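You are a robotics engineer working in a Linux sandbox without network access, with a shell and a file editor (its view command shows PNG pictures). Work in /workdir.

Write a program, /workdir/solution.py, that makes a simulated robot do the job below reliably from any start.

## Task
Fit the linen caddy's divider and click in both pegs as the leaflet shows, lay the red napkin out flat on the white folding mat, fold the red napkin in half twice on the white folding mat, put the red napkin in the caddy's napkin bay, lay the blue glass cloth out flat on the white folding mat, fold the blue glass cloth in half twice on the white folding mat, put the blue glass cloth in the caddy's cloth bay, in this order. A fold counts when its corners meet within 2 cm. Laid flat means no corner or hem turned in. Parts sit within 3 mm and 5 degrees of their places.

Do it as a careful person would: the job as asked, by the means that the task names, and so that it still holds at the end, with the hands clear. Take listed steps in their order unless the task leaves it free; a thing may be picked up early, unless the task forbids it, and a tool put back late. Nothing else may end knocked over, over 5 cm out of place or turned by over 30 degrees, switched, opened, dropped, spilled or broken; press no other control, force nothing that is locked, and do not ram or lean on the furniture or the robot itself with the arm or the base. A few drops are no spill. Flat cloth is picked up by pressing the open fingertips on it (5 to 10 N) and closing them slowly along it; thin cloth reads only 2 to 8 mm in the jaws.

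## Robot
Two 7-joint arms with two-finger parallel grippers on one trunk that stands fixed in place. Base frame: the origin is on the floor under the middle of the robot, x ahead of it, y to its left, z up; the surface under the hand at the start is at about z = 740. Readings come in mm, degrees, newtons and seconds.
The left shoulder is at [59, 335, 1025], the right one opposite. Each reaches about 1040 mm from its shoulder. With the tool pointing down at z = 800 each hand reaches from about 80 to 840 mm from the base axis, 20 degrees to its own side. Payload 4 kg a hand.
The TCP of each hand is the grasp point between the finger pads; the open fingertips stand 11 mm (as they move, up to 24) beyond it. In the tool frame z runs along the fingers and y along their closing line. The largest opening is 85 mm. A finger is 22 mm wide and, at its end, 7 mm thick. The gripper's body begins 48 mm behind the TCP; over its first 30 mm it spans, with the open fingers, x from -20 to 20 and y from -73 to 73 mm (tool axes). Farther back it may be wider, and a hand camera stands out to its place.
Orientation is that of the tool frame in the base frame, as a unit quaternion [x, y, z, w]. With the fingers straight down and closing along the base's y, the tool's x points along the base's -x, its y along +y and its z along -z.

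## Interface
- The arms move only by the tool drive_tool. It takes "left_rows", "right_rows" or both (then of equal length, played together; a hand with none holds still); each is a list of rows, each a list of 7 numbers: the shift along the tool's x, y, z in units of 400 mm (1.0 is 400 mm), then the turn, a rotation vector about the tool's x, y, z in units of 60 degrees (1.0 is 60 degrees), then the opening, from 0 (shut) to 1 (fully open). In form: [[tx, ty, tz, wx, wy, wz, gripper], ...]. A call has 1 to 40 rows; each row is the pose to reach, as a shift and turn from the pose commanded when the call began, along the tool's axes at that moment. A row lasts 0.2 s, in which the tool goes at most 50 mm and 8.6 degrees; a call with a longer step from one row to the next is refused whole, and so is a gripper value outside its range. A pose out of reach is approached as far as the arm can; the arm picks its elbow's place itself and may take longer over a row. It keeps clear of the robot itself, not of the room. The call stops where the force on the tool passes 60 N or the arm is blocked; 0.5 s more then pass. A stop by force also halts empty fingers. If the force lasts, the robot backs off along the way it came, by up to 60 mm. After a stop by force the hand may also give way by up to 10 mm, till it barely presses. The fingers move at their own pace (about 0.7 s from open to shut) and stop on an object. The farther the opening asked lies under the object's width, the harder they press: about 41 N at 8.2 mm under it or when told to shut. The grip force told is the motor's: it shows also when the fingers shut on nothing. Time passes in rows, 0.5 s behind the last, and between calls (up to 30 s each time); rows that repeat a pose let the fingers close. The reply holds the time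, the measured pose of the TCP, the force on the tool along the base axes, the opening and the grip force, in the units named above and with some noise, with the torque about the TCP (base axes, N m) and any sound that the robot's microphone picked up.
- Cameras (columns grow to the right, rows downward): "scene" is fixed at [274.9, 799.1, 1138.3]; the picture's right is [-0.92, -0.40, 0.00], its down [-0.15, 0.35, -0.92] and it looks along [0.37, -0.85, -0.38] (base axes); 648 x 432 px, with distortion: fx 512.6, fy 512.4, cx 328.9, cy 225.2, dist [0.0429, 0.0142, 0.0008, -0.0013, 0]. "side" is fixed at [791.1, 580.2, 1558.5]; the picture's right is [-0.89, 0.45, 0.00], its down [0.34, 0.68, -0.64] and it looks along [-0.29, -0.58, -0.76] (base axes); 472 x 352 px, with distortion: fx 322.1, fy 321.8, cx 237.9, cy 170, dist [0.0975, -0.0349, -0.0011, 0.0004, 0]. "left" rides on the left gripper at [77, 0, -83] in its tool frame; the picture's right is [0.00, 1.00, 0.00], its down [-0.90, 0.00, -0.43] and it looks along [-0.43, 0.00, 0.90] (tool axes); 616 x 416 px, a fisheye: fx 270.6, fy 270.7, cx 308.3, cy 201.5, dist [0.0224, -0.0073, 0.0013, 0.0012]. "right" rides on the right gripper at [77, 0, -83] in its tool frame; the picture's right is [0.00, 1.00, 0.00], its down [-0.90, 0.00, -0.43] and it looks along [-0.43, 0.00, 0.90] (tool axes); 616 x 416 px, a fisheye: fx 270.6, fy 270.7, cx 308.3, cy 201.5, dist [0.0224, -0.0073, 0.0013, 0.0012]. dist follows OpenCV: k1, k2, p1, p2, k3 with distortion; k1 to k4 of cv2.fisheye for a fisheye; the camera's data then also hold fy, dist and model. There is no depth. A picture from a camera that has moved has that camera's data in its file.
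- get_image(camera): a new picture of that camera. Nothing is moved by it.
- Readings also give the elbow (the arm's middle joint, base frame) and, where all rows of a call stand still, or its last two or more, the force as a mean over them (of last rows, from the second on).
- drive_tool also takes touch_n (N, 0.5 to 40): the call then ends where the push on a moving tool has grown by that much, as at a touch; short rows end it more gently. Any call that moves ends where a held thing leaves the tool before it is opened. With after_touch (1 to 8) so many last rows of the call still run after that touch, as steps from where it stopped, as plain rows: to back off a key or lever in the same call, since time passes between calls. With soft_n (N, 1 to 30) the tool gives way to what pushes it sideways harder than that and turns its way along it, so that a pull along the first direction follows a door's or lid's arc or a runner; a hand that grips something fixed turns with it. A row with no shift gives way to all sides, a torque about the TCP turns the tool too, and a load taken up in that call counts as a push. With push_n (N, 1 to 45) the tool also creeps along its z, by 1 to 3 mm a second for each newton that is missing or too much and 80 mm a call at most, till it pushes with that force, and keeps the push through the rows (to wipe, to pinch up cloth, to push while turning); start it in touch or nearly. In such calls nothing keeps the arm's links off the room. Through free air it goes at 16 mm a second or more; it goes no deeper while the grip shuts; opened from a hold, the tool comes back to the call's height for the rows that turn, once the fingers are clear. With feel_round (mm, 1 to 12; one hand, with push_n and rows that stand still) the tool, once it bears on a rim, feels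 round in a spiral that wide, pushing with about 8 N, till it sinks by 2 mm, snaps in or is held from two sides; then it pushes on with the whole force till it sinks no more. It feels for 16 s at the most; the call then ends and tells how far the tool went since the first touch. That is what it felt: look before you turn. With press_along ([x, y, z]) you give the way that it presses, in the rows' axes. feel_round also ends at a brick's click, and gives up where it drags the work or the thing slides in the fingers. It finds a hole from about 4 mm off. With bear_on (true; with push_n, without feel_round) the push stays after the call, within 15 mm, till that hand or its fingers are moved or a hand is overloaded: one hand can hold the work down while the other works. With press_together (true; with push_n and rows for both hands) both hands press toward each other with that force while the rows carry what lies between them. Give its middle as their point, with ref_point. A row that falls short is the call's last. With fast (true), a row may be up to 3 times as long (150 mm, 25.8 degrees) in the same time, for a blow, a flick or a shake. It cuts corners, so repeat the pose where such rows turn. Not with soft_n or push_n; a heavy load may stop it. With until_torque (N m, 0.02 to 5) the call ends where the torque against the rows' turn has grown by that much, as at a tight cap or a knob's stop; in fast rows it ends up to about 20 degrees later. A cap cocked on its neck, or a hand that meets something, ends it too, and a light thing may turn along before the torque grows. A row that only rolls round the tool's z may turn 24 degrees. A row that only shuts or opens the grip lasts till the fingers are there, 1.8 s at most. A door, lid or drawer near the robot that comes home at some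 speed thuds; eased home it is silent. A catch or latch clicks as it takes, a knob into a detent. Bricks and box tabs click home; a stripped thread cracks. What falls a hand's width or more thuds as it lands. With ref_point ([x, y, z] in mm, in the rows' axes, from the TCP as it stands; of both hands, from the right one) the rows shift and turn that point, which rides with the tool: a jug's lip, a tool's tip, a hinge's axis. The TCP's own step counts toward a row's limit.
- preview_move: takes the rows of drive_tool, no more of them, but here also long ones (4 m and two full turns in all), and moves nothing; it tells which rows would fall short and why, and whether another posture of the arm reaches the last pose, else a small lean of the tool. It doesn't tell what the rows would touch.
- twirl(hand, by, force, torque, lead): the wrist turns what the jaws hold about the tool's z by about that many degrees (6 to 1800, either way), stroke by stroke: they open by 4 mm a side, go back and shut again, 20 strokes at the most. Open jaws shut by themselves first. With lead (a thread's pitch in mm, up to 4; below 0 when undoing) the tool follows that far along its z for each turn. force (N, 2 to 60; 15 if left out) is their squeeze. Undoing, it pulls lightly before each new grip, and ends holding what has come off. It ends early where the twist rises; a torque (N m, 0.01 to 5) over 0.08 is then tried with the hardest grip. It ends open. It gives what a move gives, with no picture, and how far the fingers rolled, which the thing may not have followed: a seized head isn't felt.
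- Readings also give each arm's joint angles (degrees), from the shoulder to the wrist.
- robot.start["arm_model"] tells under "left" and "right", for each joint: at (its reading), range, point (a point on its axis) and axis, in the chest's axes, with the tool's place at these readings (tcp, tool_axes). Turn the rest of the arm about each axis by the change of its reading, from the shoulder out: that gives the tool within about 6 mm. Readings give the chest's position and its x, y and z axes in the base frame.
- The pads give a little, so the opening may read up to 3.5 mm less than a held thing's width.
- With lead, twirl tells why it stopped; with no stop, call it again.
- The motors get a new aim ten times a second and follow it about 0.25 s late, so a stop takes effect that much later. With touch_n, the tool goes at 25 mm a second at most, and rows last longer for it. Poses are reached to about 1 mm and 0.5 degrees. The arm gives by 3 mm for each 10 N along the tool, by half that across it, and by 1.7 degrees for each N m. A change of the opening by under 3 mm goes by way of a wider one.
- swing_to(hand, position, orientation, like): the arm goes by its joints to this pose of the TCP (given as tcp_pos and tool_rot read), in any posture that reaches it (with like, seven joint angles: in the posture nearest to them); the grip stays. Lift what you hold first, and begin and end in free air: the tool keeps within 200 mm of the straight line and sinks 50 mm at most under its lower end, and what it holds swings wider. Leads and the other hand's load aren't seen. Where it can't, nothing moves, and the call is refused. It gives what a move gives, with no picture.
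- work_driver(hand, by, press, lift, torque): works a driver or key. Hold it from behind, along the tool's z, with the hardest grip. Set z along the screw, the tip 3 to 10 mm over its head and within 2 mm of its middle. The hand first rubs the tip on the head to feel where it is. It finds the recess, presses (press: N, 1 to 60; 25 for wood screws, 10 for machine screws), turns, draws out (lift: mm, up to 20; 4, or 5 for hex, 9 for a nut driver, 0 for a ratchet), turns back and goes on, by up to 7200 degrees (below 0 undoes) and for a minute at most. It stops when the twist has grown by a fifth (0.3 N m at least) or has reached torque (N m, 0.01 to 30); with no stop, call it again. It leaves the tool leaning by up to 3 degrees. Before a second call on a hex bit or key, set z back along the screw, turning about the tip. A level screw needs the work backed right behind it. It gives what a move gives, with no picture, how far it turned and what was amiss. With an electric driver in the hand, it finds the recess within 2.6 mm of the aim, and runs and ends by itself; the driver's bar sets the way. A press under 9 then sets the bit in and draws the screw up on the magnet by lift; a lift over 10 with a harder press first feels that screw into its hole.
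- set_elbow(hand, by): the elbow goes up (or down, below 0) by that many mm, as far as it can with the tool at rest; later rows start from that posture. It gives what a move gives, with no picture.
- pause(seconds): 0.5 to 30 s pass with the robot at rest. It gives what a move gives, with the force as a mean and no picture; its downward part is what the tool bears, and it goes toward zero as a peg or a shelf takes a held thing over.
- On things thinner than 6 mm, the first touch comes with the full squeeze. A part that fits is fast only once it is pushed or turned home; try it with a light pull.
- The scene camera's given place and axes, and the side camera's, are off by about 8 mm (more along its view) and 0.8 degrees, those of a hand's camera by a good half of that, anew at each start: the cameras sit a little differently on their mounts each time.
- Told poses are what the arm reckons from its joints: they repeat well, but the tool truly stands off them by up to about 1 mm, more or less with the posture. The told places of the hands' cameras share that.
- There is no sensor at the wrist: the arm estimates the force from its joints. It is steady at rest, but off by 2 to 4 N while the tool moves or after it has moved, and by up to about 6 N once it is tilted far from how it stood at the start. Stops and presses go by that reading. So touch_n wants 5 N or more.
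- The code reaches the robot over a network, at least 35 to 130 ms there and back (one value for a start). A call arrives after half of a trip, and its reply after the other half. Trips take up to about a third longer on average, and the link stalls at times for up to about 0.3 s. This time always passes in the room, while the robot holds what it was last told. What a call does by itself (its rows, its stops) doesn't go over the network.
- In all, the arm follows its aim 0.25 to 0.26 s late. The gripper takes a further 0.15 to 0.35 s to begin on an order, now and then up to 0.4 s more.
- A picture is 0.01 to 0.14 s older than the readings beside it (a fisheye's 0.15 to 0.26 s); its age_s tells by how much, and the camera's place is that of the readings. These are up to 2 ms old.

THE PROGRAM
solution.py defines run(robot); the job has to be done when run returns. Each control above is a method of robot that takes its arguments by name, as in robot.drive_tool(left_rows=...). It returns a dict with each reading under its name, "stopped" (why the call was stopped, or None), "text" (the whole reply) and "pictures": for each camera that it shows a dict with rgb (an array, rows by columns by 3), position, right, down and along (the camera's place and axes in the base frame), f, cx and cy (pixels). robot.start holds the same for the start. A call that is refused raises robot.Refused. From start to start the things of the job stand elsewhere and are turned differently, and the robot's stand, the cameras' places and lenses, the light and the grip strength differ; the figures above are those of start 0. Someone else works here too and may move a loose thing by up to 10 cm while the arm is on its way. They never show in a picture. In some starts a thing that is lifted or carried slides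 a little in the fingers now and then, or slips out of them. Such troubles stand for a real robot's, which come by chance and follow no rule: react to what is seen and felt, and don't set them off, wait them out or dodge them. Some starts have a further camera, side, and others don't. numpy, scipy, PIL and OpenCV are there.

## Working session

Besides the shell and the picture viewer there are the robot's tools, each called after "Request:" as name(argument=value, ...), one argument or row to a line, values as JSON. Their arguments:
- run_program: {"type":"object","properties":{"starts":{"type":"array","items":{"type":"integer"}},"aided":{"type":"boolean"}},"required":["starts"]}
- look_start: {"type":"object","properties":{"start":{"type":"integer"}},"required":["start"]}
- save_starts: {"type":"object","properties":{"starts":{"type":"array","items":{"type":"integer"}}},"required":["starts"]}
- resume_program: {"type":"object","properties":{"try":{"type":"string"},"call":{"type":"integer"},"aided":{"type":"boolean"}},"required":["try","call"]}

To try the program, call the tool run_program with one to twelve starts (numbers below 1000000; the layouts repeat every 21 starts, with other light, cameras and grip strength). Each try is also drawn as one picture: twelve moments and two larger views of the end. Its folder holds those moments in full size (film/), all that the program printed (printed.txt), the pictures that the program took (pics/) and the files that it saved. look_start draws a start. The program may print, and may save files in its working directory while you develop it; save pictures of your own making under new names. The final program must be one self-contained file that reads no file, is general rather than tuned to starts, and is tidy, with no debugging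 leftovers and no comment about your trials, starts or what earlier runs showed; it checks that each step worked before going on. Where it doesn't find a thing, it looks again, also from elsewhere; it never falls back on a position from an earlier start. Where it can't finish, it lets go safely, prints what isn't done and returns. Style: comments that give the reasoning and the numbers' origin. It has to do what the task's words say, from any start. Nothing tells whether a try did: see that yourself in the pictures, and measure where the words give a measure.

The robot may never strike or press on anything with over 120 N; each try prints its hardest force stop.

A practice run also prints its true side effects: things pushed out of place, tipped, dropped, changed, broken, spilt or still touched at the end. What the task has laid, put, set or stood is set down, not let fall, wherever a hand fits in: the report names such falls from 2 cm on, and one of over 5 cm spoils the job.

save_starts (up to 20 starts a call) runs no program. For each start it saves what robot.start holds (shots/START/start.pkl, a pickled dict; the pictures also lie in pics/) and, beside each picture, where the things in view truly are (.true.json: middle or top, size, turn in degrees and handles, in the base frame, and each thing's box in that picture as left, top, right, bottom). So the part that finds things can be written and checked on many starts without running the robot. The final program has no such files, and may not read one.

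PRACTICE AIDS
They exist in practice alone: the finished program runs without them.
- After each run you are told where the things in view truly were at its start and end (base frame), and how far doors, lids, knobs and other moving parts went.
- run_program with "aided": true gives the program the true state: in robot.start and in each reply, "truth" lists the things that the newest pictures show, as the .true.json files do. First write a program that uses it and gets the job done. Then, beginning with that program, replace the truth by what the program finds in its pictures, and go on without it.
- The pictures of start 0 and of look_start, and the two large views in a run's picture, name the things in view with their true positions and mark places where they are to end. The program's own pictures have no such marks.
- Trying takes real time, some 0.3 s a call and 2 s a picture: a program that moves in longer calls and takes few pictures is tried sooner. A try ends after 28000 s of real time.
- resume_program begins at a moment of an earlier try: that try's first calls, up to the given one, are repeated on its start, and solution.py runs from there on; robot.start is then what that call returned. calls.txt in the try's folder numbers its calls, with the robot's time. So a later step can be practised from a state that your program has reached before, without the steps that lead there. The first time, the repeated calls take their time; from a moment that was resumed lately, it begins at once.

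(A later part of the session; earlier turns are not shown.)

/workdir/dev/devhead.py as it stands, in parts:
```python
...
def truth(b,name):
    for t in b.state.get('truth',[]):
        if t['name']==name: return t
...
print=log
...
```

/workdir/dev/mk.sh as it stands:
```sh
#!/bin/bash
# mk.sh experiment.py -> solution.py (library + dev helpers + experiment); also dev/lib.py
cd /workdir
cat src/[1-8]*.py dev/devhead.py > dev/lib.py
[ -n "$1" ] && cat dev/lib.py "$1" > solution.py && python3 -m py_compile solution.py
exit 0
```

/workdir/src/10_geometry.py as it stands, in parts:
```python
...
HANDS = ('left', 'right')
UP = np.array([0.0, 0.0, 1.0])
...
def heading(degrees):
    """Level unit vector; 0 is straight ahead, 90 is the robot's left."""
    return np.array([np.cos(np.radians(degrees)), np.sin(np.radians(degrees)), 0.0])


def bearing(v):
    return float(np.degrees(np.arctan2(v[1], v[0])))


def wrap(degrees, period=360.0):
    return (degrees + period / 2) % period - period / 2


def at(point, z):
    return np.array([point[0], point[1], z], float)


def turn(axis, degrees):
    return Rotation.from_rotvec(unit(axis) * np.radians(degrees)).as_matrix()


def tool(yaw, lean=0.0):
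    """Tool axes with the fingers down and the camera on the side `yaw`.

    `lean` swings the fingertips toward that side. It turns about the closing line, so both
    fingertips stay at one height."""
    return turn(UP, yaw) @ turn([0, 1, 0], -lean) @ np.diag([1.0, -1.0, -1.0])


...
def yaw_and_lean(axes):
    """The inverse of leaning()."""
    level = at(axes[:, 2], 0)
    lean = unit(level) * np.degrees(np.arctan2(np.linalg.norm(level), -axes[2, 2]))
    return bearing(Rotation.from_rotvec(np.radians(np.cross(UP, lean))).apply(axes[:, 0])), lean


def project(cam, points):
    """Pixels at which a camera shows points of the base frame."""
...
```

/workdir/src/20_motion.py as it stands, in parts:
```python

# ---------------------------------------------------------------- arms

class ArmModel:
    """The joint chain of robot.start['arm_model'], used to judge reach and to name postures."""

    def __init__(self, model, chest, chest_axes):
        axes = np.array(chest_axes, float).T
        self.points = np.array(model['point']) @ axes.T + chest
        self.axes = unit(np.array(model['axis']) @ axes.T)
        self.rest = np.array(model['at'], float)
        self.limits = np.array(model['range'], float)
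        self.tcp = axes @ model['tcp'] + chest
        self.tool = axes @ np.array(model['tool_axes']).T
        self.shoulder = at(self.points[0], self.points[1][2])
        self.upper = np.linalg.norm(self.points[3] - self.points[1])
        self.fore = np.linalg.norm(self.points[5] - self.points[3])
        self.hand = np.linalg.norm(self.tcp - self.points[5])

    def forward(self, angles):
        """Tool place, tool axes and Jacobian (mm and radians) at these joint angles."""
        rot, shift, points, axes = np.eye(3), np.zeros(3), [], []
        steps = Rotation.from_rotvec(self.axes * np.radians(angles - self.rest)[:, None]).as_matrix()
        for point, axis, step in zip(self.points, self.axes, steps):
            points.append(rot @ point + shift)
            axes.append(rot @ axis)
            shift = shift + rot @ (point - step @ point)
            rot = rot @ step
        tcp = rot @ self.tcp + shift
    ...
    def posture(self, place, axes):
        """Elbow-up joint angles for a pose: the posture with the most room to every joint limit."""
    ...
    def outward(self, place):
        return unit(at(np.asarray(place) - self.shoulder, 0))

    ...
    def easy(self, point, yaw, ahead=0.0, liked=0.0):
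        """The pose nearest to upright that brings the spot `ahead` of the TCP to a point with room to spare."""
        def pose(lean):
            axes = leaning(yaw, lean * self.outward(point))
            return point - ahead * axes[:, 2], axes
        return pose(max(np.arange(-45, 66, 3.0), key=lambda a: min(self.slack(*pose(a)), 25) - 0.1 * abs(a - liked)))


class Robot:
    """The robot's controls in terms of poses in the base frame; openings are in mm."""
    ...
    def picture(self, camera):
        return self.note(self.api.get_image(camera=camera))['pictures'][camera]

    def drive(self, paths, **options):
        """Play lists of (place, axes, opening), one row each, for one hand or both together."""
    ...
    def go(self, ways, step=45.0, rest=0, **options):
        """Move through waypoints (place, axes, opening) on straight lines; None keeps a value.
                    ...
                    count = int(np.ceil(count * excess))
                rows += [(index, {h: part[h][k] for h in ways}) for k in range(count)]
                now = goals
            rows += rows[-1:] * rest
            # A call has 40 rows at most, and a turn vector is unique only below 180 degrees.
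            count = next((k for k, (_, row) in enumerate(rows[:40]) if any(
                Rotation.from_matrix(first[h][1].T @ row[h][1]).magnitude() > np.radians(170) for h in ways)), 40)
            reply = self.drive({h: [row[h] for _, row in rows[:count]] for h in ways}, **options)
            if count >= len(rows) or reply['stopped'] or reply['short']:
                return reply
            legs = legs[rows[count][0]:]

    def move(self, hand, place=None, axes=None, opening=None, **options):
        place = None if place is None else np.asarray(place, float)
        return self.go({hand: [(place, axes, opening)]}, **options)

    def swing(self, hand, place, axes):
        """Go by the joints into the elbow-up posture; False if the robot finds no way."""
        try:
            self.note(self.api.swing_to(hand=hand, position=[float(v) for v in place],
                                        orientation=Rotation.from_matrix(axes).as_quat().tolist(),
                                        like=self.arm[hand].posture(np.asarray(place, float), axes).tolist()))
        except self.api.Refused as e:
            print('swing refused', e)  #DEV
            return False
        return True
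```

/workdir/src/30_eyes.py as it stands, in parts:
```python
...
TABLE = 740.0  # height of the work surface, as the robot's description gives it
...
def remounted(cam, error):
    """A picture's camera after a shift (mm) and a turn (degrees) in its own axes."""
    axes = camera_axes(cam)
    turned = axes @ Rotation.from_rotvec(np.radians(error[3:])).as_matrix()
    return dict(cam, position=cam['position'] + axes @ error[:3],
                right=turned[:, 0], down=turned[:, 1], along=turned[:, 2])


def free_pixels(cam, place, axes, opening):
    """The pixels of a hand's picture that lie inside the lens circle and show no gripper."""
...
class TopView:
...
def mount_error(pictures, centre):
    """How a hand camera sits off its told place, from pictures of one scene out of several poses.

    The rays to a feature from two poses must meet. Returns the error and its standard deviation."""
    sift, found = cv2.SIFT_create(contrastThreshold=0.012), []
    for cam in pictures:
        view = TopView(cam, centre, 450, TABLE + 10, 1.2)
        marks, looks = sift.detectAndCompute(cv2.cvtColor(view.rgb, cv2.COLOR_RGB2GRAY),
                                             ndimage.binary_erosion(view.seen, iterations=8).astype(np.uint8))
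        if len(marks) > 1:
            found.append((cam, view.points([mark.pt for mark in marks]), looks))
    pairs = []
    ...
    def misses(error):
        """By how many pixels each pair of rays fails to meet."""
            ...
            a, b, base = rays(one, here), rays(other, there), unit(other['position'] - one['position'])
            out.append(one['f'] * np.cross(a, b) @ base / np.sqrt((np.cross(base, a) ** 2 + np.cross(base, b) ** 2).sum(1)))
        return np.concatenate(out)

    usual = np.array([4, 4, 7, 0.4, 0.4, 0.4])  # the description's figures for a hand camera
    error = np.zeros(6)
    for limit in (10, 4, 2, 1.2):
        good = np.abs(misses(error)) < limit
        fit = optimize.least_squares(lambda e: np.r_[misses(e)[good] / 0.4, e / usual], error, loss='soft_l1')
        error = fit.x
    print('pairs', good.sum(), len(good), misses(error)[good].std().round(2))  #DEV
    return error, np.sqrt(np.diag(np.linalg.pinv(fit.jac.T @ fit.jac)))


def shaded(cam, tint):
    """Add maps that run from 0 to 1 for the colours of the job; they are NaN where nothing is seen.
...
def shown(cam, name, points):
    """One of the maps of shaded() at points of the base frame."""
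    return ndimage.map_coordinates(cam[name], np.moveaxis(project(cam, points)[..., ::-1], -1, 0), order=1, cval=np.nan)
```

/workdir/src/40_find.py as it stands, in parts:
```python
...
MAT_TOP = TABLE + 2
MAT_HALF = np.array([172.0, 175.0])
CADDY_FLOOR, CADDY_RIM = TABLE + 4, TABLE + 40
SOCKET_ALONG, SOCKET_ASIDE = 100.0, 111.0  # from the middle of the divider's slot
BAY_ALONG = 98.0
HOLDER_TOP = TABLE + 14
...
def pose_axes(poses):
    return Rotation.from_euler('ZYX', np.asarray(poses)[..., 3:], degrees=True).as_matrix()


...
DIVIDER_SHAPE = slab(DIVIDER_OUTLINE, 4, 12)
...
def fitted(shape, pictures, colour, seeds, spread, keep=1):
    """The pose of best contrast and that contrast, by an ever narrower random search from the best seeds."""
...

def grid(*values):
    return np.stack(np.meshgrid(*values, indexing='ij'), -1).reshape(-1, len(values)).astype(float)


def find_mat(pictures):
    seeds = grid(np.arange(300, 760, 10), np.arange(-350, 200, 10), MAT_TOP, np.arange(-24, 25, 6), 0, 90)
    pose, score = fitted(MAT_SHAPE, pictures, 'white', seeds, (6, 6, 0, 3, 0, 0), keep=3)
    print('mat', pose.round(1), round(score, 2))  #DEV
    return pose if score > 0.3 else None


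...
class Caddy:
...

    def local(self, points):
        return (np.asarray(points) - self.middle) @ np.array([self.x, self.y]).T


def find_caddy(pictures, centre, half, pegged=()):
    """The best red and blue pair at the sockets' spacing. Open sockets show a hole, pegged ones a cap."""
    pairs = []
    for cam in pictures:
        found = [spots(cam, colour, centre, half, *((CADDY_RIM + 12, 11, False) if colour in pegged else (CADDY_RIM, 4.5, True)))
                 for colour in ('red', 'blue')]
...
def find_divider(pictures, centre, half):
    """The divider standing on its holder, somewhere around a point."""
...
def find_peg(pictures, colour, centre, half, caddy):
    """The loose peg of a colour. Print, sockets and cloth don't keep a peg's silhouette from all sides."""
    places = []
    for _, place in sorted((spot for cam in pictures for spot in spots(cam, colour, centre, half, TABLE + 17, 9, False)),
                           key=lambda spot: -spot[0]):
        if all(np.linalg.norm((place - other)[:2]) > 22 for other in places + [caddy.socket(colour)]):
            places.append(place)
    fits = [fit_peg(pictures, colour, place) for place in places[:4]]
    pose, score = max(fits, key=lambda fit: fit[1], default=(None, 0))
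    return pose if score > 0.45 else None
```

```bash
cd /workdir; python3 - <<'E'
s=open('src/20_motion.py').read()
s=s.replace('''# ---------------------------------------------------------------- arms

''','''# ---------------------------------------------------------------- arms

TIP = 23.5  # the fingertips' distance beyond the TCP at openings up to 40 mm
CAMERA = np.array([77.0, 0.0, -83.0])  # a hand camera's place in its tool frame


class Setback(Exception):
    """A step went wrong; the hands let go, and it is tried again from a new look."""


def clearance(place, axes, opening, obstacles):
    """The least distance from the hand to obstacles, given as (one end, other end, radius, top)."""
    gap = opening / 2
    sections = [(11, gap, TIP), (11, gap + 7, TIP), (11, gap + 8, 10), (12, gap + 10, -5), (18, gap + 22, -20),
                (20, gap + 32, -48), (20, 0, -48), (38, 45, -78), (38, 0, -78)]
    points = np.array([(a * x, b * y, z) for x, y, z in sections for a in (-1, 1) for b in (-1, 1)]
                      + [CAMERA + (x, y, z) for x in (-14, 14) for y in (-20, 20) for z in (-14, 14)]) @ axes.T + place
    least = np.inf
    for one, other, radius, top in obstacles:
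        line, offsets = (other - one)[:2], (points - one)[:, :2]
        share = np.clip(offsets @ line / (line @ line + 1e-9), 0, 1)
        beside = np.linalg.norm(offsets - share[:, None] * line, axis=1) - radius
        least = min(least, np.maximum(beside, points[:, 2] - top).min())
    return least


''')
s=s.replace('''            if count >= len(rows) or reply['stopped'] or reply['short']:
                return reply
''','''            if reply['stopped'] and ('touch_n' not in options or 'left the tool' in reply['stopped']):
                raise Setback(reply['stopped'])
            if reply['short'] and any(np.linalg.norm(self.place(h) - legs[-1][h][0]) > 6 for h in ways):
                raise Setback('a pose is out of reach')
            if count >= len(rows) or reply['stopped'] or reply['short']:
                return reply
''')
s=s.replace("""    def swing(self""",'''    def travel(self, goals, rest=0):
        """Take empty hands to poses (place, axes, opening) over the top of everything on the table."""
        level = 890.0
        try:
            return self.go({h: [(at(self.place(h), max(self.place(h)[2], level)), None, None),
                                (at(place, max(place[2], level)), axes, opening), (place, axes, opening)]
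                            for h, (place, axes, opening) in goals.items()}, rest=rest)
        except Setback as trouble:
            print('travel:', trouble)  #DEV
            if self.state['stopped']:
                raise
        # The straight way leads past a joint's end or the other arm, so each arm goes by its joints.
        for hand, (place, axes, opening) in goals.items():
            if not self.swing(hand, at(place, max(place[2], level + 60)), axes):
                raise Setback('the %s arm finds no way' % hand)
        return self.go({h: [goal] for h, goal in goals.items()}, rest=rest)

    def parked(self, hand):
        """A pose out to the hand's own side, clear of everything that the other arm does."""
        side = 1 if hand == 'left' else -1
        return np.array([390.0, side * 520, 1030]), tool(side * 20, 10), None

    def viewing(self, hand, target, height, yaws=None, back=0.0):
        """A pose whose camera looks at a target from `height`, from as little behind it as the arm allows."""
        arm = self.arm[hand]
        way = bearing(arm.outward(target))
        options = []
        for yaw in way + np.arange(-90, 91, 30) if yaws is None else yaws:
            for behind in back + np.arange(0, 1.1 * height, 20):
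                # At a lean of 15 degrees, straight down lies in the middle of the picture's free part.
                axes = tool(yaw, 15 + np.degrees(np.arctan2(behind, height)))
                place = target + height * UP - behind * heading(yaw) - axes @ CAMERA
                options.append((min(arm.slack(place, axes), 20) - 0.05 * behind - 0.02 * abs(wrap(yaw - way)), place, axes))
        return (*max(options, key=lambda option: option[0])[1:], self.FULL)

    def push(self, hand, force, **options):
        """Push straight down from where the hand is."""
        return self.drive({hand: [(self.place(hand), self.axes(hand), self.asked[hand])] * 3}, push_n=force,
                          press_along=(self.axes(hand).T @ -UP).tolist(), **options)

    def swing(self''')
open('src/20_motion.py','w').write(s)

s=open('src/30_eyes.py').read()
s+='''

class Eyes:
    """The hand cameras, corrected for how they sit on their mounts and for their colour casts."""

    def __init__(self, bot):
        self.bot = bot
        self.error = {h: np.zeros(6) for h in HANDS}
        self.tint = {h: np.ones(3, np.float32) for h in HANDS}
        self.album = {h: [self.noted(h, bot.state['pictures'][h])] if h in bot.state['pictures'] else [] for h in HANDS}

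    def noted(self, hand, cam):
        cam = {key: np.array(value) if isinstance(value, list) else value for key, value in cam.items()}
        return dict(cam, hand=hand, gripper=(self.bot.place(hand), self.bot.axes(hand), self.bot.opening(hand)))

    def masked(self, cam):
        return dict(cam, free=free_pixels(remounted(cam, self.error[cam['hand']]), *cam['gripper']))

    def corrected(self, cam):
        return shaded(remounted(self.masked(cam), self.error[cam['hand']]), self.tint[cam['hand']])

    def learn_mount(self, hand, centre):
        self.error[hand] = mount_error([self.masked(cam) for cam in self.album[hand]], centre)
        print('mount', hand, self.error[hand].round(2))  #DEV

    def learn_tint(self, hand, mat):
        """The mat is white, so its colour in the pictures is the camera's cast."""
        points = mat + grid(np.arange(-120, 121, 12), np.arange(-120, 121, 12), 0)
        colours = []
        for cam in map(self.corrected, self.album[hand]):
            columns, rows = project(cam, points[shown(cam, 'white', points) > 0.3]).astype(int).T
            colours.append(cam['rgb'][rows, columns])
        colours = np.concatenate(colours)
        if len(colours) > 50:
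            tint = np.median(colours / colours.mean(1, keepdims=True), 0)
            self.tint[hand] = tint.astype(np.float32)

    def look(self, hand, learn=None):
        """A new picture. With `learn` (the place looked at) it also serves to refine the mount."""
        cam = self.noted(hand, self.bot.picture(hand))
        if learn is not None and len(self.album[hand]) < 8:
            self.album[hand].append(cam)
            self.learn_mount(hand, learn)
        return self.corrected(cam)

    def view(self, hand, target, height, yaws=None, back=0.0, learn=False):
        """Go where the target can be seen, and look. Two rows of rest outlast the picture's age."""
        self.bot.travel({hand: self.bot.viewing(hand, target, height, yaws, back)}, rest=2)
        return self.look(hand, target if learn else None)
'''
s=s.replace("The rays to a feature from two poses must meet. Returns the error and its standard deviation.","The rays to a feature from two poses must meet.")
s=s.replace("""        fit = optimize.least_squares(lambda e: np.r_[misses(e)[good] / 0.4, e / usual], error, loss='soft_l1')
        error = fit.x
""","""        error = optimize.least_squares(lambda e: np.r_[misses(e)[good] / 0.4, e / usual], error, loss='soft_l1').x
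""").replace("    return error, np.sqrt(np.diag(np.linalg.pinv(fit.jac.T @ fit.jac)))","    return error").replace("    print('pairs', good.sum(), len(good), misses(error)[good].std().round(2))  #DEV\n","")
open('src/30_eyes.py','w').write(s)

s=open('src/40_find.py').read()
g=s[s.index("def grid("):s.index("def find_mat")]
s=s.replace(g,"")
open('src/10_geometry.py','r+').write(open('src/10_geometry.py').read().replace("def turn(axis",g+"def turn(axis"))
s=s.replace("SOCKET_ALONG, SOCKET_ASIDE = 100.0, 111.0","SOCKET_ALONG, SOCKET_ASIDE = 100.0, 110.7")
s=s.replace("""    places = []
    for _, place in sorted(""","""    def crowded(place):
        around = place + np.array([radius * heading(a) for radius in (30, 40) for a in range(0, 360, 15)])
        return np.median([np.mean(shown(cam, colour, around) > 0.5) for cam in pictures
                          if shown(cam, colour, place[None])[0] > 0.5] or [1]) > 0.15

    places = []
    for _, place in sorted(""")
s=s.replace("places + [caddy.socket(colour)]):","places + [caddy.socket(colour)]) and not crowded(place):")
s=s.replace("""    def local(self, points):
        return (np.asarray(points) - self.middle) @ np.array([self.x, self.y]).T
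""",'''    def local(self, points):
        return (np.asarray(points) - self.middle) @ np.array([self.x, self.y, UP]).T

    def obstacles(self):
        corners = [self.middle + 194.5 * a * self.x + 97.5 * b * self.y for a, b in ((-1, -1), (1, -1), (1, 1), (-1, 1))]
        return [(corners[k - 1], corners[k], 2, CADDY_RIM) for k in range(4)] + [
            (self.middle - 94 * self.y, self.middle + 94 * self.y, 3, CADDY_FLOOR + 50)] + [
            (self.socket(colour), self.socket(colour), 15, CADDY_RIM) for colour in ('red', 'blue')]
''')
open('src/40_find.py','w').write(s)
E
cat > src/50_bench.py <<'E'


# ---------------------------------------------------------------- the workplace

class Bench:
    """The robot, its cameras and what is known of the table."""

    def __init__(self, robot):
        self.bot = Robot(robot)
        self.eyes = Eyes(self.bot)
        self.mat = None  # the middle of its top
        self.mat_axes = None
        self.caddy = None
        self.pegged = []  # the colours of the pegs that are in
        self.holder = []  # as obstacles
        self.overview = []

    def survey(self):
        """Look over the table from three sides with each hand: it shows the things and calibrates the cameras."""
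        bot, eyes = self.bot, self.eyes
        posts = {'left': np.array([480.0, 200, 1010]), 'right': np.array([480.0, -230, 1010])}
        for hand in HANDS:
            # The arms may start wound up; a swing brings each into the elbow-up posture.
            if not bot.swing(hand, posts[hand], tool(0, 15)):
                bot.travel({hand: (posts[hand], tool(0, 15), None)})
        for yaw, lean in ((80, 40), (-80, 40), (0, 15)):
            bot.go({h: [(posts[h], tool(yaw, lean), bot.FULL)] for h in HANDS}, rest=2)
            for hand in HANDS:
                eyes.album[hand].append(eyes.noted(hand, bot.picture(hand)))
        for hand in HANDS:
            eyes.learn_mount(hand, posts[hand])
        taken = eyes.album['left'][-3:] + eyes.album['right'][-3:]
        mat = find_mat([eyes.corrected(cam) for cam in taken[1:4] + taken[5:]])
        if mat is None:
            raise Setback('the mat is not to be seen')
        self.mat, self.mat_axes = mat[:3], turn(UP, mat[3])
        for hand in HANDS:
            eyes.learn_tint(hand, self.mat)
        self.overview = [eyes.corrected(cam) for cam in taken]
        self.caddy = find_caddy(self.overview, self.mat + [0, 200, 0], 450)
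        if self.caddy is None:
            self.search_caddy()

    def alone(self, hand):
        """Park the other hand."""
        other = HANDS[hand == 'left']
        if np.linalg.norm(self.bot.place(other) - self.bot.parked(other)[0]) > 20:
            self.bot.travel({other: self.bot.parked(other)})

    def search_caddy(self):
        self.alone('left')
        for along, aside in ((0, 380), (200, 380), (-120, 380), (0, 200)):
            target = self.mat + [along, aside, 0]
            self.caddy = find_caddy([self.eyes.view('left', target, 330)], target, 350, self.pegged)
            if self.caddy:
                return
        raise Setback("the caddy's sockets are not to be seen")

    def measure_caddy(self):
        """Look straight down on the sockets. Returns the picture."""
        for _ in range(2):
            target = (self.caddy.socket('red') + self.caddy.socket('blue')) / 2
            cam = self.eyes.view('left', target, 220, yaws=bearing(self.caddy.x) + np.array([90, -90]), learn=True)
            found = find_caddy([cam], target, 250, self.pegged)
            if found:
                self.caddy = found
                return cam
            self.search_caddy()
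        raise Setback("the caddy's sockets are not to be seen")

    def obstacles(self):
        return self.caddy.obstacles() + self.holder

    def on_mat(self, x, y, z=MAT_TOP):
        return at(self.mat + self.mat_axes @ [x, y, 0], z)

    def floor(self, point):
        """The height of what a thing at this place lies on."""
        if np.all(np.abs(self.caddy.local(point)[:2]) < [194, 97]):
            return CADDY_FLOOR
        return MAT_TOP if np.all(np.abs((point - self.mat) @ self.mat_axes)[:2] < MAT_HALF) else TABLE
E
cat > src/60_parts.py <<'E'


# ---------------------------------------------------------------- divider

def locate_divider(bench):
    """The divider's pose from close by."""
    eyes = bench.eyes
    rough = find_divider(bench.overview, bench.on_mat(230, 0), 160)
    if rough is None:
        raise Setback('the divider is not to be seen')
    cam = eyes.view('right', rough[:3], 190, yaws=[rough[3] - 90], back=120, learn=True)
    pose = find_divider([cam], rough, 110)
    if pose is None:
        raise Setback('the divider is not where it was')
    return pose


def take_divider(bench, pose):
    """Grip the standing divider by the middle of its arch. Returns its pose in the tool frame."""
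    bot, arm, caddy = bench.bot, bench.bot.arm['right'], bench.caddy

    def hand_at(middle, yaw, lean, pitch=0):
        # The fingers reach 20 mm down the plate, whose top is 25 mm above its middle.
        axes = turn(heading(yaw), -pitch) @ tool(yaw, lean)
        return middle + 5 * UP - TIP * axes[:, 2], axes

    def merit(lean, pitch):
        seat = caddy.middle + 25 * UP
        slack = min(arm.slack(*hand_at(middle + rise * UP, yaw, lean, p)) for rise in (0, 55)
                    for middle, yaw, p in ((pose[:3], pose[3], pitch), (seat, bearing(caddy.y), 0)))
        return min(slack, 5) - 0.02 * abs(lean - 15) - 0.6 * pitch

    # Leaning along the plate is free. Pitching rocks the holder, so it is only for a far-off divider.
    lean, pitch = max(itertools.product(range(0, 46, 5), range(13)), key=lambda option: merit(*option))
    print('divider lean', lean, 'pitch', pitch)  #DEV
    place, axes = hand_at(pose[:3], pose[3], lean, pitch)
    bot.travel({'right': (place + 45 * UP, axes, 30)}, rest=2)
    found, score = fitted(DIVIDER_SHAPE, [bench.eyes.look('right')], 'grey', [pose], (3, 0, 0, 1, 0, 0))
    print('hover', found.round(1), round(score, 2))  #DEV
    if score < 0.25:
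        raise Setback('the divider is not where it was')
    bot.go({'right': [(place, axes, 30)] * 2 + [(place, axes, 0)]}, step=25, rest=3)
    if not 2 < bot.opening('right') < 7:
        raise Setback('the fingers missed the divider')
    bot.move('right', place + 30 * UP, step=12)
    upright = hand_at(pose[:3], pose[3], lean)
    return upright[1].T @ (pose[:3] - upright[0]), upright[1].T @ pose_axes(pose)


def insert_divider(bench, hand, offset, turned):
    """Lower the held divider into the slot; `offset` and `turned` are its pose in the tool frame."""
    bot = bench.bot

    def hand_at(height):
        caddy = bench.caddy
        axes = np.array([caddy.y, -caddy.x, UP]).T @ turned.T
        return caddy.middle + (25 + height) * UP - axes @ offset, axes

    # The rim is 36 mm over the floor; 18 mm more clear it even if the plate has turned in the fingers.
    place, axes = hand_at(54)
    bot.go({hand: [(at(bot.place(hand), place[2]), None, None), (place, axes, None)]}, step=35, rest=2)
    seen = find_caddy([bench.eyes.look(hand, learn=bench.caddy.middle)], bench.caddy.middle, 300)
    if seen:
        # This hand's own view is the better one across the slot, the view from above along it.
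        shift = bench.caddy.local(seen.middle)
        print('slot shift', shift.round(1))  #DEV
        if abs(shift[1]) < 6:
            seen.middle -= 0.7 * shift[1] * seen.y
        bench.caddy = seen
    bot.move(hand, *hand_at(42), step=20, rest=1)
    seat = hand_at(0)[0]
    for _ in range(3):
        bot.move(hand, at(bot.place(hand), seat[2] - 4), step=5, touch_n=10)
        print('divider down to', (bot.place(hand) - seat).round(1))  #DEV
        if bot.place(hand)[2] < seat[2] + 4:
            break
        bot.push(hand, 12, feel_round=4)
        print('divider felt to', (bot.place(hand) - seat).round(1), bot.state['stopped'])  #DEV
        if bot.place(hand)[2] < seat[2] + 4:
            break
    bot.move(hand, opening=25, rest=1)
    bot.move(hand, bot.place(hand) + 50 * UP)


def fit_divider(bench):
    bench.alone('left')
    bench.measure_caddy()
    bench.alone('right')
    pose = locate_divider(bench)
    along, behind = heading(pose[3]), heading(pose[3] - 90)
    bench.holder = [(pose[:3] - 17 * behind - 75 * along, pose[:3] - 17 * behind + 75 * along, 35, HOLDER_TOP),
                    (pose[:3] - 78 * along, pose[:3] + 78 * along, 12, HOLDER_TOP + 14)]
    insert_divider(bench, 'right', *take_divider(bench, pose))


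# ---------------------------------------------------------------- pegs

PEG_SEAT = CADDY_RIM + 17.5  # height of the middle of a seated peg's cap


def peg_grip(bench, pose, socket, obstacles):
    """The hand, its pose on the peg's cap, and its axes at the socket with the peg upright."""
    axis = pose_axes(pose)[:, 2]
    cap, floor = pose[:3] + 11.5 * axis, bench.floor(pose[:3])
    # The fingers close across the peg's axis, so a turn about the closing line stands it up.
    ways = [(yaw, 0) for yaw in range(0, 360, 15)] if pose[4] == 0 else [
        (bearing(-axis), pose[4]), (bearing(axis), -pose[4])]
    options = []
    for hand, arm in bench.bot.arm.items():
        def merit(place, yaw, lean):
            aside = abs(wrap(yaw - bearing(arm.outward(place))))
            slack = min(arm.slack(place + rise * UP, tool(yaw, lean)) for rise in (0, 55))
            return min(slack, 20) - 0.03 * aside - 0.05 * abs(lean - 15) - 0.3 * max(0, -lean - 30, lean - 40)

        ends = {}
        for (yaw, tilt), lean in itertools.product(ways, range(-45, 56, 5)):
            axes, last = tool(yaw, lean), lean - tilt
            if not -45 <= last <= 55:
                continue
            # The cap sits 10 mm up the pads, unless that would put a finger's corner into the table.
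            tips = cap + 10.5 * axes[:, 2]
            place = at(tips, max(tips[2], floor + 2 + 11 * abs(axes[2, 0]))) - TIP * axes[:, 2]
            if last not in ends:
                ends[last] = max((merit(at(socket, PEG_SEAT) - 13 * tool(y, last)[:, 2], y, last), y) for y in range(0, 360, 20))
            score = merit(place, yaw, lean) + ends[last][0]
            options.append((score, hand, place, axes, tool(ends[last][1], last)))
    options.sort(key=lambda option: -option[0])
    return max(options[:150], key=lambda o: o[0] + 3 * min(clearance(o[2], o[3], 38, obstacles), 6))[1:]


def locate_peg(bench, colour):
    """The peg's pose from close by, and the hand that looked."""
    centre = bench.on_mat(100, 50)
    pose = find_peg(bench.overview, colour, centre, 450, bench.caddy)
    searches = [('right', 200, -100), ('left', 250, 120), ('right', -50, -100), ('left', 30, 330)]
    while True:
        if pose is not None:
            hand = peg_grip(bench, pose, bench.caddy.socket(colour), [])[0]
            bench.alone(hand)
            way = bearing(bench.bot.arm[hand].outward(pose[:3]))
            pictures = [bench.eyes.view(hand, pose[:3], 190, yaws=way + side * np.array([35, 20, 50, 80]), back=70) for side in (1, -1)]
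            pose = find_peg(pictures, colour, pose, 130, bench.caddy)
            if pose is not None:
                return pose
        if not searches:
            raise Setback('the %s peg is not to be seen' % colour)
        hand, x, y = searches.pop(0)
        bench.alone(hand)
        pose = find_peg([bench.eyes.view(hand, bench.on_mat(x, y), 300)], colour, bench.on_mat(x, y), 300, bench.caddy)


def press_peg(bench, hand, cap):
    """Press a peg home and square with the shut fingertips. Returns the height of its top."""
    bot = bench.bot
    place, axes = bot.arm[hand].easy(at(cap, PEG_SEAT + 2.5), yaw_and_lean(bot.axes(hand))[0], TIP)
    # Of leaning fingertips only the lower edge touches.
    edge = TIP * axes[:, 2] - np.clip(axes[2, 0] / 0.1, -1, 1) * 11 * axes[:, 0]
    place = at(cap, PEG_SEAT + 2.5) - edge
    bot.go({hand: [(bot.place(hand) + 35 * UP, None, None), (place + 25 * UP, axes, 0), (place + 12 * UP, axes, 0)]}, rest=2)
    bot.move(hand, place - 8 * UP, step=4, touch_n=18)
    height = (bot.place(hand) + edge)[2]
    bot.move(hand, place + 30 * UP)
    return height


def fit_peg_home(bench, colour):
    bot = bench.bot
    bench.alone('left')
    bench.measure_caddy()
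    pose = locate_peg(bench, colour)
    print('PEG', colour, pose.round(1))  #DEV
    socket = bench.caddy.socket(colour)
    hand, place, axes, last = peg_grip(bench, pose, socket, bench.obstacles())
    print(hand, 'pick', yaw_and_lean(axes), 'end', yaw_and_lean(last))  #DEV
    bench.alone(hand)
    offset = axes.T @ (pose[:3] + 11.5 * pose_axes(pose)[:, 2] - place)
    bot.travel({hand: (place + 45 * UP, axes, 38)})
    bot.go({hand: [(place, axes, 38)] * 2 + [(place, axes, 0)]}, step=25, rest=3)
    if not 16 < bot.opening(hand) < 25:
        raise Setback('the fingers missed the %s peg' % colour)
    seat = at(socket, PEG_SEAT) - last @ offset
    # 45 mm over its seat the stem clears the divider and the other peg.
    bot.go({hand: [(at(place, seat[2] + 45), None, None), (seat + 45 * UP, last, None), (seat + 12 * UP, last, None)]},
           step=35, rest=2)
    probe(bench, colour, 'above')  #DEV
    reply = bot.push(hand, 20, feel_round=5)
    print('peg', (bot.place(hand) - seat).round(1), reply.get('heard'), reply['stopped'])  #DEV
    cap = bot.place(hand) + bot.axes(hand) @ offset
    bot.move(hand, opening=38, rest=1)
    probe(bench, colour, 'released')  #DEV
    print('pressed', press_peg(bench, hand, cap), bot.state.get('heard'))  #DEV
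    probe(bench, colour, 'pressed')  #DEV
    bench.pegged.append(colour)
E
cat >> dev/devhead.py <<'E'
def probe(bench,what,tag=''):
    b=bench.bot
    if 'truth' not in b.state: return
    n={'red':'red marker peg','blue':'blue marker peg','divider':'caddy divider'}[what]
    b.picture('scene'); t=truth(b,n); c=truth(b,'linen caddy')
    print('   TRUTH',tag,what,t and (t['centre'],t['yaw'],t['tilt']),'caddy',c and (c['centre'][:2],c['yaw']))
E
cat > dev/e22.py <<'E'
def run(robot):
    t0=time.time(); bench=Bench(robot); bench.survey()
    for f,a in ((fit_divider,()),(fit_peg_home,('blue',)),(fit_peg_home,('red',))):
        try: f(bench,*a)
        except Setback as e: print('SETBACK',e)
        if not a: probe(bench,'divider')
    print(time.time()-t0,bench.bot.state['time_s'])
E
dev/mk.sh dev/e22.py; python3 -c "
import sys; sys.path.insert(0,'dev'); import lib"; python3 -m pyflakes solution.py 2>&1 | head
```

```text
python3.13: No module named pyflakes
```

Request:
run_program(
  starts=[15,32,12],
  aided=true,
)

```text
start 15: the program ran to its end; ended at 160 s after 60 calls; force stops 0; side effects: strip case was pushed out of place; picture: runs/027_start15/film.png
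truly, at the start (base frame, mm): caddy divider middle [675.0, -35.0, 779.0], turned -90.0 degrees; red marker peg middle [609.0, -55.0, 752.0], turned 92.0 degrees; blue marker peg middle [685.0, -233.0, 754.0], turned -25.0 degrees; red napkin middle [398.0, -328.0, 759.0], its own corners [[420.0, -340.0, 741.0], [323.0, -248.0, 741.0], [317.0, -292.0, 741.0], [392.0, -376.0, 741.0]], 25% lying open; white folding mat top [448.0, -35.0, 742.0], turned 90.0 degrees; caddy's napkin bay top [389.0, 253.0, 744.0], turned 90.0 degrees; blue glass cloth middle [541.0, -462.0, 762.0], its own corners [[471.0, -461.0, 743.0], [511.0, -524.0, 741.0], [593.0, -514.0, 741.0], [527.0, -440.0, 741.0]], 23% lying open; caddy's cloth bay top [585.0, 253.0, 744.0], turned 90.0 degrees; linen caddy middle [487.0, 266.0, 760.0], turned 0.0 degrees; parts holder middle [658.0, -35.0, 754.0], turned -90.0 degrees
truly, at the end (base frame, mm): caddy divider middle [505.0, 251.0, 742.0], turned -108.0 degrees; red marker peg middle [348.0, 493.0, 750.0], turned 115.0 degrees; blue marker peg middle [685.0, -233.0, 754.0], turned -25.0 degrees; red napkin middle [398.0, -328.0, 759.0], its own corners [[420.0, -340.0, 741.0], [323.0, -248.0, 741.0], [317.0, -292.0, 741.0], [392.0, -376.0, 741.0]], 25% lying open; white folding mat top [448.0, -35.0, 742.0], turned 90.0 degrees; caddy's napkin bay top [333.0, 359.0, 744.0], turned 118.0 degrees; blue glass cloth middle [541.0, -462.0, 762.0], its own corners [[471.0, -461.0, 743.0], [511.0, -524.0, 741.0], [593.0, -514.0, 741.0], [527.0, -440.0, 741.0]], 23% lying open; caddy's cloth bay top [506.0, 451.0, 744.0], turned 118.0 degrees; descaler carton middle [384.0, 546.0, 749.0], turned 0.0 degrees; linen caddy middle [414.0, 416.0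, 760.0], turned 28.0 degrees
truly, parts that move: brown mailer right inner wall turns from 90 (shut) to 0 (open) degrees: 0 at the start, 0 to 0 on the way, 0 at the end; brown mailer right wall top turns from 90 (shut) to 0 (open) degrees: 0 at the start, 0 to 0 on the way, 0 at the end; brown mailer right outer wall turns from 90 (shut) to 0 (open) degrees: -0 at the start, -0 to -0 on the way, -0 at the end; brown mailer right front ear turns from 90 (shut) to 0 (open) degrees: -0 at the start, -0 to -0 on the way, -0 at the end; brown mailer right back ear turns from 90 (shut) to 0 (open) degrees: 0 at the start, 0 to 0 on the way, 0 at the end; brown mailer right lid wing turns from 90 (shut) to 0 (open) degrees: 0 at the start, 0 to 0 on the way, 0 at the end; brown mailer back wall turns from 90 (shut) to 0 (open) degrees: -0 at the start, -0 to -0 on the way, -0 at the end; brown mailer lid turns from 90 (shut) to 0 (open) degrees: -0 at the start, -0 to -0 on the way, -0 at the end

start 32: the program ran to its end; ended at 141 s after 58 calls; force stops 0; side effects: none; picture: runs/027_start32/film.png
truly, at the start (base frame, mm): caddy divider middle [825.0, -35.0, 779.0], turned -90.0 degrees; red marker peg middle [662.0, -164.0, 756.0], turned -58.0 degrees; blue marker peg middle [897.0, 54.0, 754.0], turned -162.0 degrees; red napkin middle [548.0, -328.0, 759.0], its own corners [[570.0, -340.0, 741.0], [473.0, -248.0, 741.0], [467.0, -292.0, 741.0], [542.0, -376.0, 741.0]], 25% lying open; white folding mat top [598.0, -35.0, 742.0], turned 90.0 degrees; caddy's napkin bay top [539.0, 253.0, 744.0], turned 90.0 degrees; blue glass cloth middle [691.0, -461.0, 762.0], its own corners [[621.0, -461.0, 743.0], [661.0, -524.0, 741.0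], [743.0, -514.0, 741.0], [677.0, -440.0, 741.0]], 23% lying open; caddy's cloth bay top [735.0, 253.0, 744.0], turned 90.0 degrees; linen caddy middle [637.0, 266.0, 760.0], turned 0.0 degrees
truly, at the end (base frame, mm): caddy divider middle [791.0, 24.0, 756.0], turned -96.0 degrees; red marker peg middle [536.0, 363.0, 786.0], turned -33.0 degrees; blue marker peg middle [736.0, 364.0, 786.0], turned -166.0 degrees; red napkin middle [548.0, -328.0, 759.0], its own corners [[570.0, -340.0, 741.0], [473.0, -248.0, 741.0], [467.0, -292.0, 741.0], [542.0, -376.0, 741.0]], 25% lying open; white folding mat top [598.0, -35.0, 742.0], turned 90.0 degrees; caddy's napkin bay top [538.0, 252.0, 744.0], turned 90.0 degrees; blue glass cloth middle [691.0, -461.0, 762.0], its own corners [[621.0, -461.0, 743.0], [661.0, -524.0, 741.0], [743.0, -514.0, 741.0], [677.0, -440.0, 741.0]], 23% lying open; caddy's cloth bay top [734.0, 253.0, 744.0], turned 90.0 degrees; linen caddy middle [636.0, 265.0, 760.0], turned 0.0 degrees; test strip case middle [664.0, 545.0, 748.0], turned 5.0 degrees; brown mailer right lid wing middle [737.0, 748.0, 741.0], turned to 0.0 degrees (shut 90.0, open 0.0)
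truly, parts that move: brown mailer right inner wall turns from 90 (shut) to 0 (open) degrees: 0 at the start, 0 to 0 on the way, 0 at the end; brown mailer right wall top turns from 90 (shut) to 0 (open) degrees: 0 at the start, 0 to 0 on the way, 0 at the end; brown mailer right front ear turns from 90 (shut) to 0 (open) degrees: -0 at the start, -0 to -0 on the way, -0 at the end; brown mailer right outer wall turns from 90 (shut) to 0 (open) degrees: -0 at the start, -0 to -0 on the way, -0 at the end; brown mailer right back ear turns from 90 (shut) to 0 (open) degrees: 0 at the start, 0 to 0 on the way, 0 at the end; brown mailer right lid wing turns from 90 (shut) to 0 (open) degrees: 0 at the start, 0 to 0 on the way, 0 at the end

start 12: the program ran to its end; ended at 180 s after 62 calls; force stops 0; side effects: none; picture: runs/027_start12/film.png
truly, at the start (base frame, mm): caddy divider middle [625.0, -135.0, 779.0], turned -90.0 degrees; red marker peg middle [664.0, -152.0, 754.0], turned 131.0 degrees; blue marker peg middle [619.0, -276.0, 754.0], turned -166.0 degrees; red napkin middle [348.0, -428.0, 759.0], its own corners [[370.0, -440.0, 741.0], [273.0, -348.0, 741.0], [267.0, -392.0, 741.0], [342.0, -476.0, 741.0]], 25% lying open; white folding mat top [398.0, -135.0, 742.0], turned 90.0 degrees; caddy's napkin bay top [339.0, 153.0, 744.0], turned 90.0 degrees; blue glass cloth middle [491.0, -562.0, 762.0], its own corners [[421.0, -561.0, 743.0], [461.0, -624.0, 741.0], [543.0, -614.0, 741.0], [477.0, -540.0, 741.0]], 23% lying open; caddy's cloth bay top [535.0, 153.0, 744.0], turned 90.0 degrees; linen caddy middle [437.0, 166.0, 760.0], turned 0.0 degrees; parts holder middle [608.0, -135.0, 754.0], turned -90.0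 degrees
truly, at the end (base frame, mm): caddy divider middle [415.0, 160.0, 769.0], turned -87.0 degrees; red marker peg middle [686.0, -242.0, 750.0], turned 179.0 degrees; blue marker peg middle [531.0, 264.0, 786.0], turned -76.0 degrees; red napkin middle [348.0, -428.0, 759.0], its own corners [[370.0, -440.0, 741.0], [273.0, -348.0, 741.0], [267.0, -392.0, 741.0], [342.0, -476.0, 741.0]], 25% lying open; white folding mat top [398.0, -135.0, 742.0], turned 90.0 degrees; caddy's napkin bay top [327.0, 165.0, 744.0], turned 87.0 degrees; blue glass cloth middle [491.0, -562.0, 762.0], its own corners [[421.0, -561.0, 743.0], [461.0, -624.0, 741.0], [543.0, -614.0, 741.0], [477.0, -540.0, 741.0]], 23% lying open; caddy's cloth bay top [522.0, 154.0, 744.0], turned 87.0 degrees; parts holder middle [605.0, -135.0, 754.0], turned -90.0 degrees; leaflet middle [824.0, -42.0, 873.0], turned -85.0 degrees; brown mailer right inner wall middle [362.0, 552.0, 741.0], turned to 0.0 degrees (shut 90.0, open 0.0); descaler carton middle [339.0, 440.0, 749.0], turned -4.0 degrees; brown mailer right wall top middle [362.0, 589.0, 741.0], turned to 0.0 degrees (shut 90.0, open 0.0); test strip case middle [464.0, 445.0, 748.0], turned 5.0 degrees; brown mailer right outer wall middle [362.0, 627.0, 741.0], turned to -0.0 degrees (shut 90.0, open 0.0); brown mailer right back ear middle [449.0, 641.0, 741.0], turned to 0.0 degrees (shut 90.0, open 0.0)
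truly, parts that move: brown mailer right inner wall turns from 90 (shut) to 0 (open) degrees: 0 at the start, 0 to 0 on the way, 0 at the end; brown mailer right wall top turns from 90 (shut) to 0 (open) degrees: 0 at the start, 0 to 0 on the way, 0 at the end; brown mailer right outer wall turns from 90 (shut) to 0 (open) degrees: -0 at the start, -0 to -0 on the way, -0 at the end; brown mailer right back ear turns from 90 (shut) to 0 (open) degrees: 0 at the start, 0 to 0 on the way, 0 at the end; brown mailer right lid wing turns from 90 (shut) to 0 (open) degrees: 0 at the start, 0 to 0 on the way, 0 at the end; brown mailer right front ear turns from 90 (shut) to 0 (open) degrees: -0 at the start, -0 to -0 on the way, -0 at the end
```

```bash
cd /workdir; for s in 15 32 12; do echo "== $s"; grep -v '^mount\|^  peg' runs/027_start$s/log.txt | cut -c1-170; done
```

```text
== 15
mat [446.7 -34.6 742.   -0.1   0.   90. ] 0.7
sockets 0.44 [387.  364.7 780. ] [586.5 364.1 780. ] 1
sockets 0.55 [387.3 364.4 780. ] [586.9 363.8 780. ] 1
divider [674.2 -34.7 779.   90.    0.    0. ] 0.87
divider [675.2 -35.3 779.   89.8   0.    0. ] 0.93
divider lean 15 pitch 0
hover [674.3 -35.3 779.   90.    0.    0. ] 0.97
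SETBACK stopped in row 9 (right hand): the held thing left the tool; the commanded pose is now the measured one
   TRUTH  divider ([505.0, 251.0, 742.0], -108.0, 90) caddy ([414.0, 416.0], 28.0)
sockets 0.43 [278.1 456.7 780. ] [454.6 550.2 780. ] 1
sockets 0.55 [279.  456.8 780. ] [455.4 550.4 780. ] 1
PEG blue [531.9 403.9 741.   53.5  82.    0. ]
left pick (53.453661706792786, array([-20.8, -28.1,   0. ])) end (-60.00000000030003, array([ 23.5, -40.7,   0. ]))
SETBACK the fingers missed the blue peg
sockets 0.56 [279.5 456.2 780. ] [456.1 549.4 780. ] 1
PEG red [608.3 -54.4 747.8 179.9  82.    0. ]
left pick (-0.12901920158270183, array([40. , -0.1,  0. ])) end (19.99999999998, array([-39.5, -14.4,   0. ]))
   TRUTH above red ([287.0, 459.0, 798.0], 107.0, 2) caddy ([414.0, 416.0], 28.0)
peg [10.8  7.2 -0.5] None stopped in row 3 (left hand): it sank and bears again, or is held from two sides; the commanded pose is now the measured one
   TRUTH released red ([348.0, 493.0, 750.0], 115.0, 82) caddy ([414.0, 416.0], 28.0)
pressed 791.9409054898967 None
   TRUTH pressed red ([348.0, 493.0, 750.0], 115.0, 82) caddy ([414.0, 416.0], 28.0)
170.7312569618225 160.0
== 32
mat [598.4 -36.  742.   -0.    0.   90. ] 0.67
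sockets 0.45 [537.8 363.1 780. ] [737.1 363.8 780. ] 2
sockets 0.57 [538.6 363.3 780. ] [738.3 364.9 780. ] 1
divider [826.2 -34.3 779.   89.7   0.    0. ] 0.79
divider [825.1 -35.2 779.   89.9   0.    0. ] 0.92
divider lean 35 pitch 12
hover [825.1 -35.2 779.   90.4   0.    0. ] 0.94
SETBACK stopped in row 9 (right hand): the held thing left the tool; the commanded pose is now the measured one
   TRUTH  divider ([791.0, 24.0, 756.0], -96.0, 90) caddy ([637.0, 266.0], 0.0)
sockets 0.58 [539.1 363.8 780. ] [738.8 363.9 780. ] 1
PEG blue [899.   53.4 753.2   0.    0.    0. ]
left pick (-15.000000000345022, array([33.8, -9.1,  0. ])) end (-20.000000000340027, array([ 32.9, -12. ,   0. ]))
   TRUTH above blue ([736.0, 363.0, 799.0], -166.0, 1) caddy ([637.0, 266.0], 0.0)
peg [-0.4  0.7 -1.2] snap stopped in row 3 (left hand): it sank and bears again, or is held from two sides; the commanded pose is now the measured one
   TRUTH released blue ([737.0, 364.0, 786.0], -166.0, 0) caddy ([637.0, 265.0], 0.0)
pressed 801.0 snap
   TRUTH pressed blue ([737.0, 364.0, 786.0], -166.0, 0) caddy ([637.0, 265.0], 0.0)
sockets 0.54 [538.6 363.5 780. ] [731.2 362.8 792. ] 1
PEG red [ 663.  -164.   756.8    0.     0.     0. ]
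left pick (-45.00000000031507, array([ 10.6, -10.6,   0. ])) end (-20.00000000034003, array([14.1, -5.1,  0. ]))
   TRUTH above red ([536.0, 363.0, 798.0], -33.0, 1) caddy ([637.0, 265.0], 0.0)
peg [0.6 0.4 0.1] snap stopped in row 3 (left hand): it sank and bears again, or is held from two sides; the commanded pose is now the measured one
   TRUTH released red ([536.0, 363.0, 786.0], -33.0, 1) caddy ([636.0, 265.0], 0.0)
pressed 800.7 snap
   TRUTH pressed red ([536.0, 363.0, 786.0], -33.0, 0) caddy ([636.0, 265.0], 0.0)
140.5895917415619 140.7
== 12
mat [ 396.  -135.2  742.     0.1    0.    90. ] 0.68
sockets 0.45 [335.1 264.2 780. ] [534.9 263.5 780. ] 2
sockets 0.55 [335.1 264.3 780. ] [534.8 264.2 780. ] 1
divider [ 622.8 -134.6  779.    90.1    0.     0. ] 0.88
divider [ 622.6 -134.9  779.    90.5    0.     0. ] 0.85
divider lean 15 pitch 0
hover [ 623.3 -134.9  779.    89.9    0.     0. ] 0.88
sockets 0.66 [336.1 263.5 780. ] [534.3 263.8 780. ] 1
slot shift [ 0.4 -0.6  0. ]
divider down to [ 0.7 -1.5 16. ]
divider felt to [-10.1   0.2  13.9] None
divider down to [-10.    0.6  13.7]
divider felt to [-22.4   3.9  12.2] None
divider down to [-22.4   3.9  11.4]
divider felt to [-21.3   6.5  -4.3] stopped in row 3 (right hand): it sank and bears again, or is held from two sides; the commanded pose is now the measured one
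   TRUTH  divider ([415.0, 160.0, 769.0], -87.0, 0) caddy ([425.0, 172.0], -3.0)
sockets 0.56 [328.7 275.7 780. ] [528.5 263.7 780. ] 1
PEG blue [ 618.1 -275.   751.5    0.     0.     0. ]
right pick (-30.000000000330044, array([13. , -7.5,  0. ])) end (59.99999999993999, array([ 7.5, 13. ,  0. ]))
   TRUTH above blue ([530.0, 264.0, 800.0], -76.0, 0) caddy ([425.0, 172.0], -3.0)
peg [ 1.1  0.2 -3.3] snap stopped in row 3 (right hand): it sank and bears again, or is held from two sides; the commanded pose is now the measured one
   TRUTH released blue ([531.0, 264.0, 786.0], -76.0, 0) caddy ([425.0, 172.0], -3.0)
pressed 800.0512923832448 snap
   TRUTH pressed blue ([531.0, 264.0, 786.0], -76.0, 0) caddy ([425.0, 172.0], -3.0)
sockets 0.52 [328.7 275.8 780. ] [521.7 264.  792. ] 2
PEG red [ 663.  -151.1  752.7    0.     0.     0. ]
right pick (14.999999999984997, array([14.5,  3.9,  0. ])) end (59.99999999993999, array([ 7.5, 13. ,  0. ]))
SETBACK the fingers missed the red peg
178.3153190612793 180.2
```

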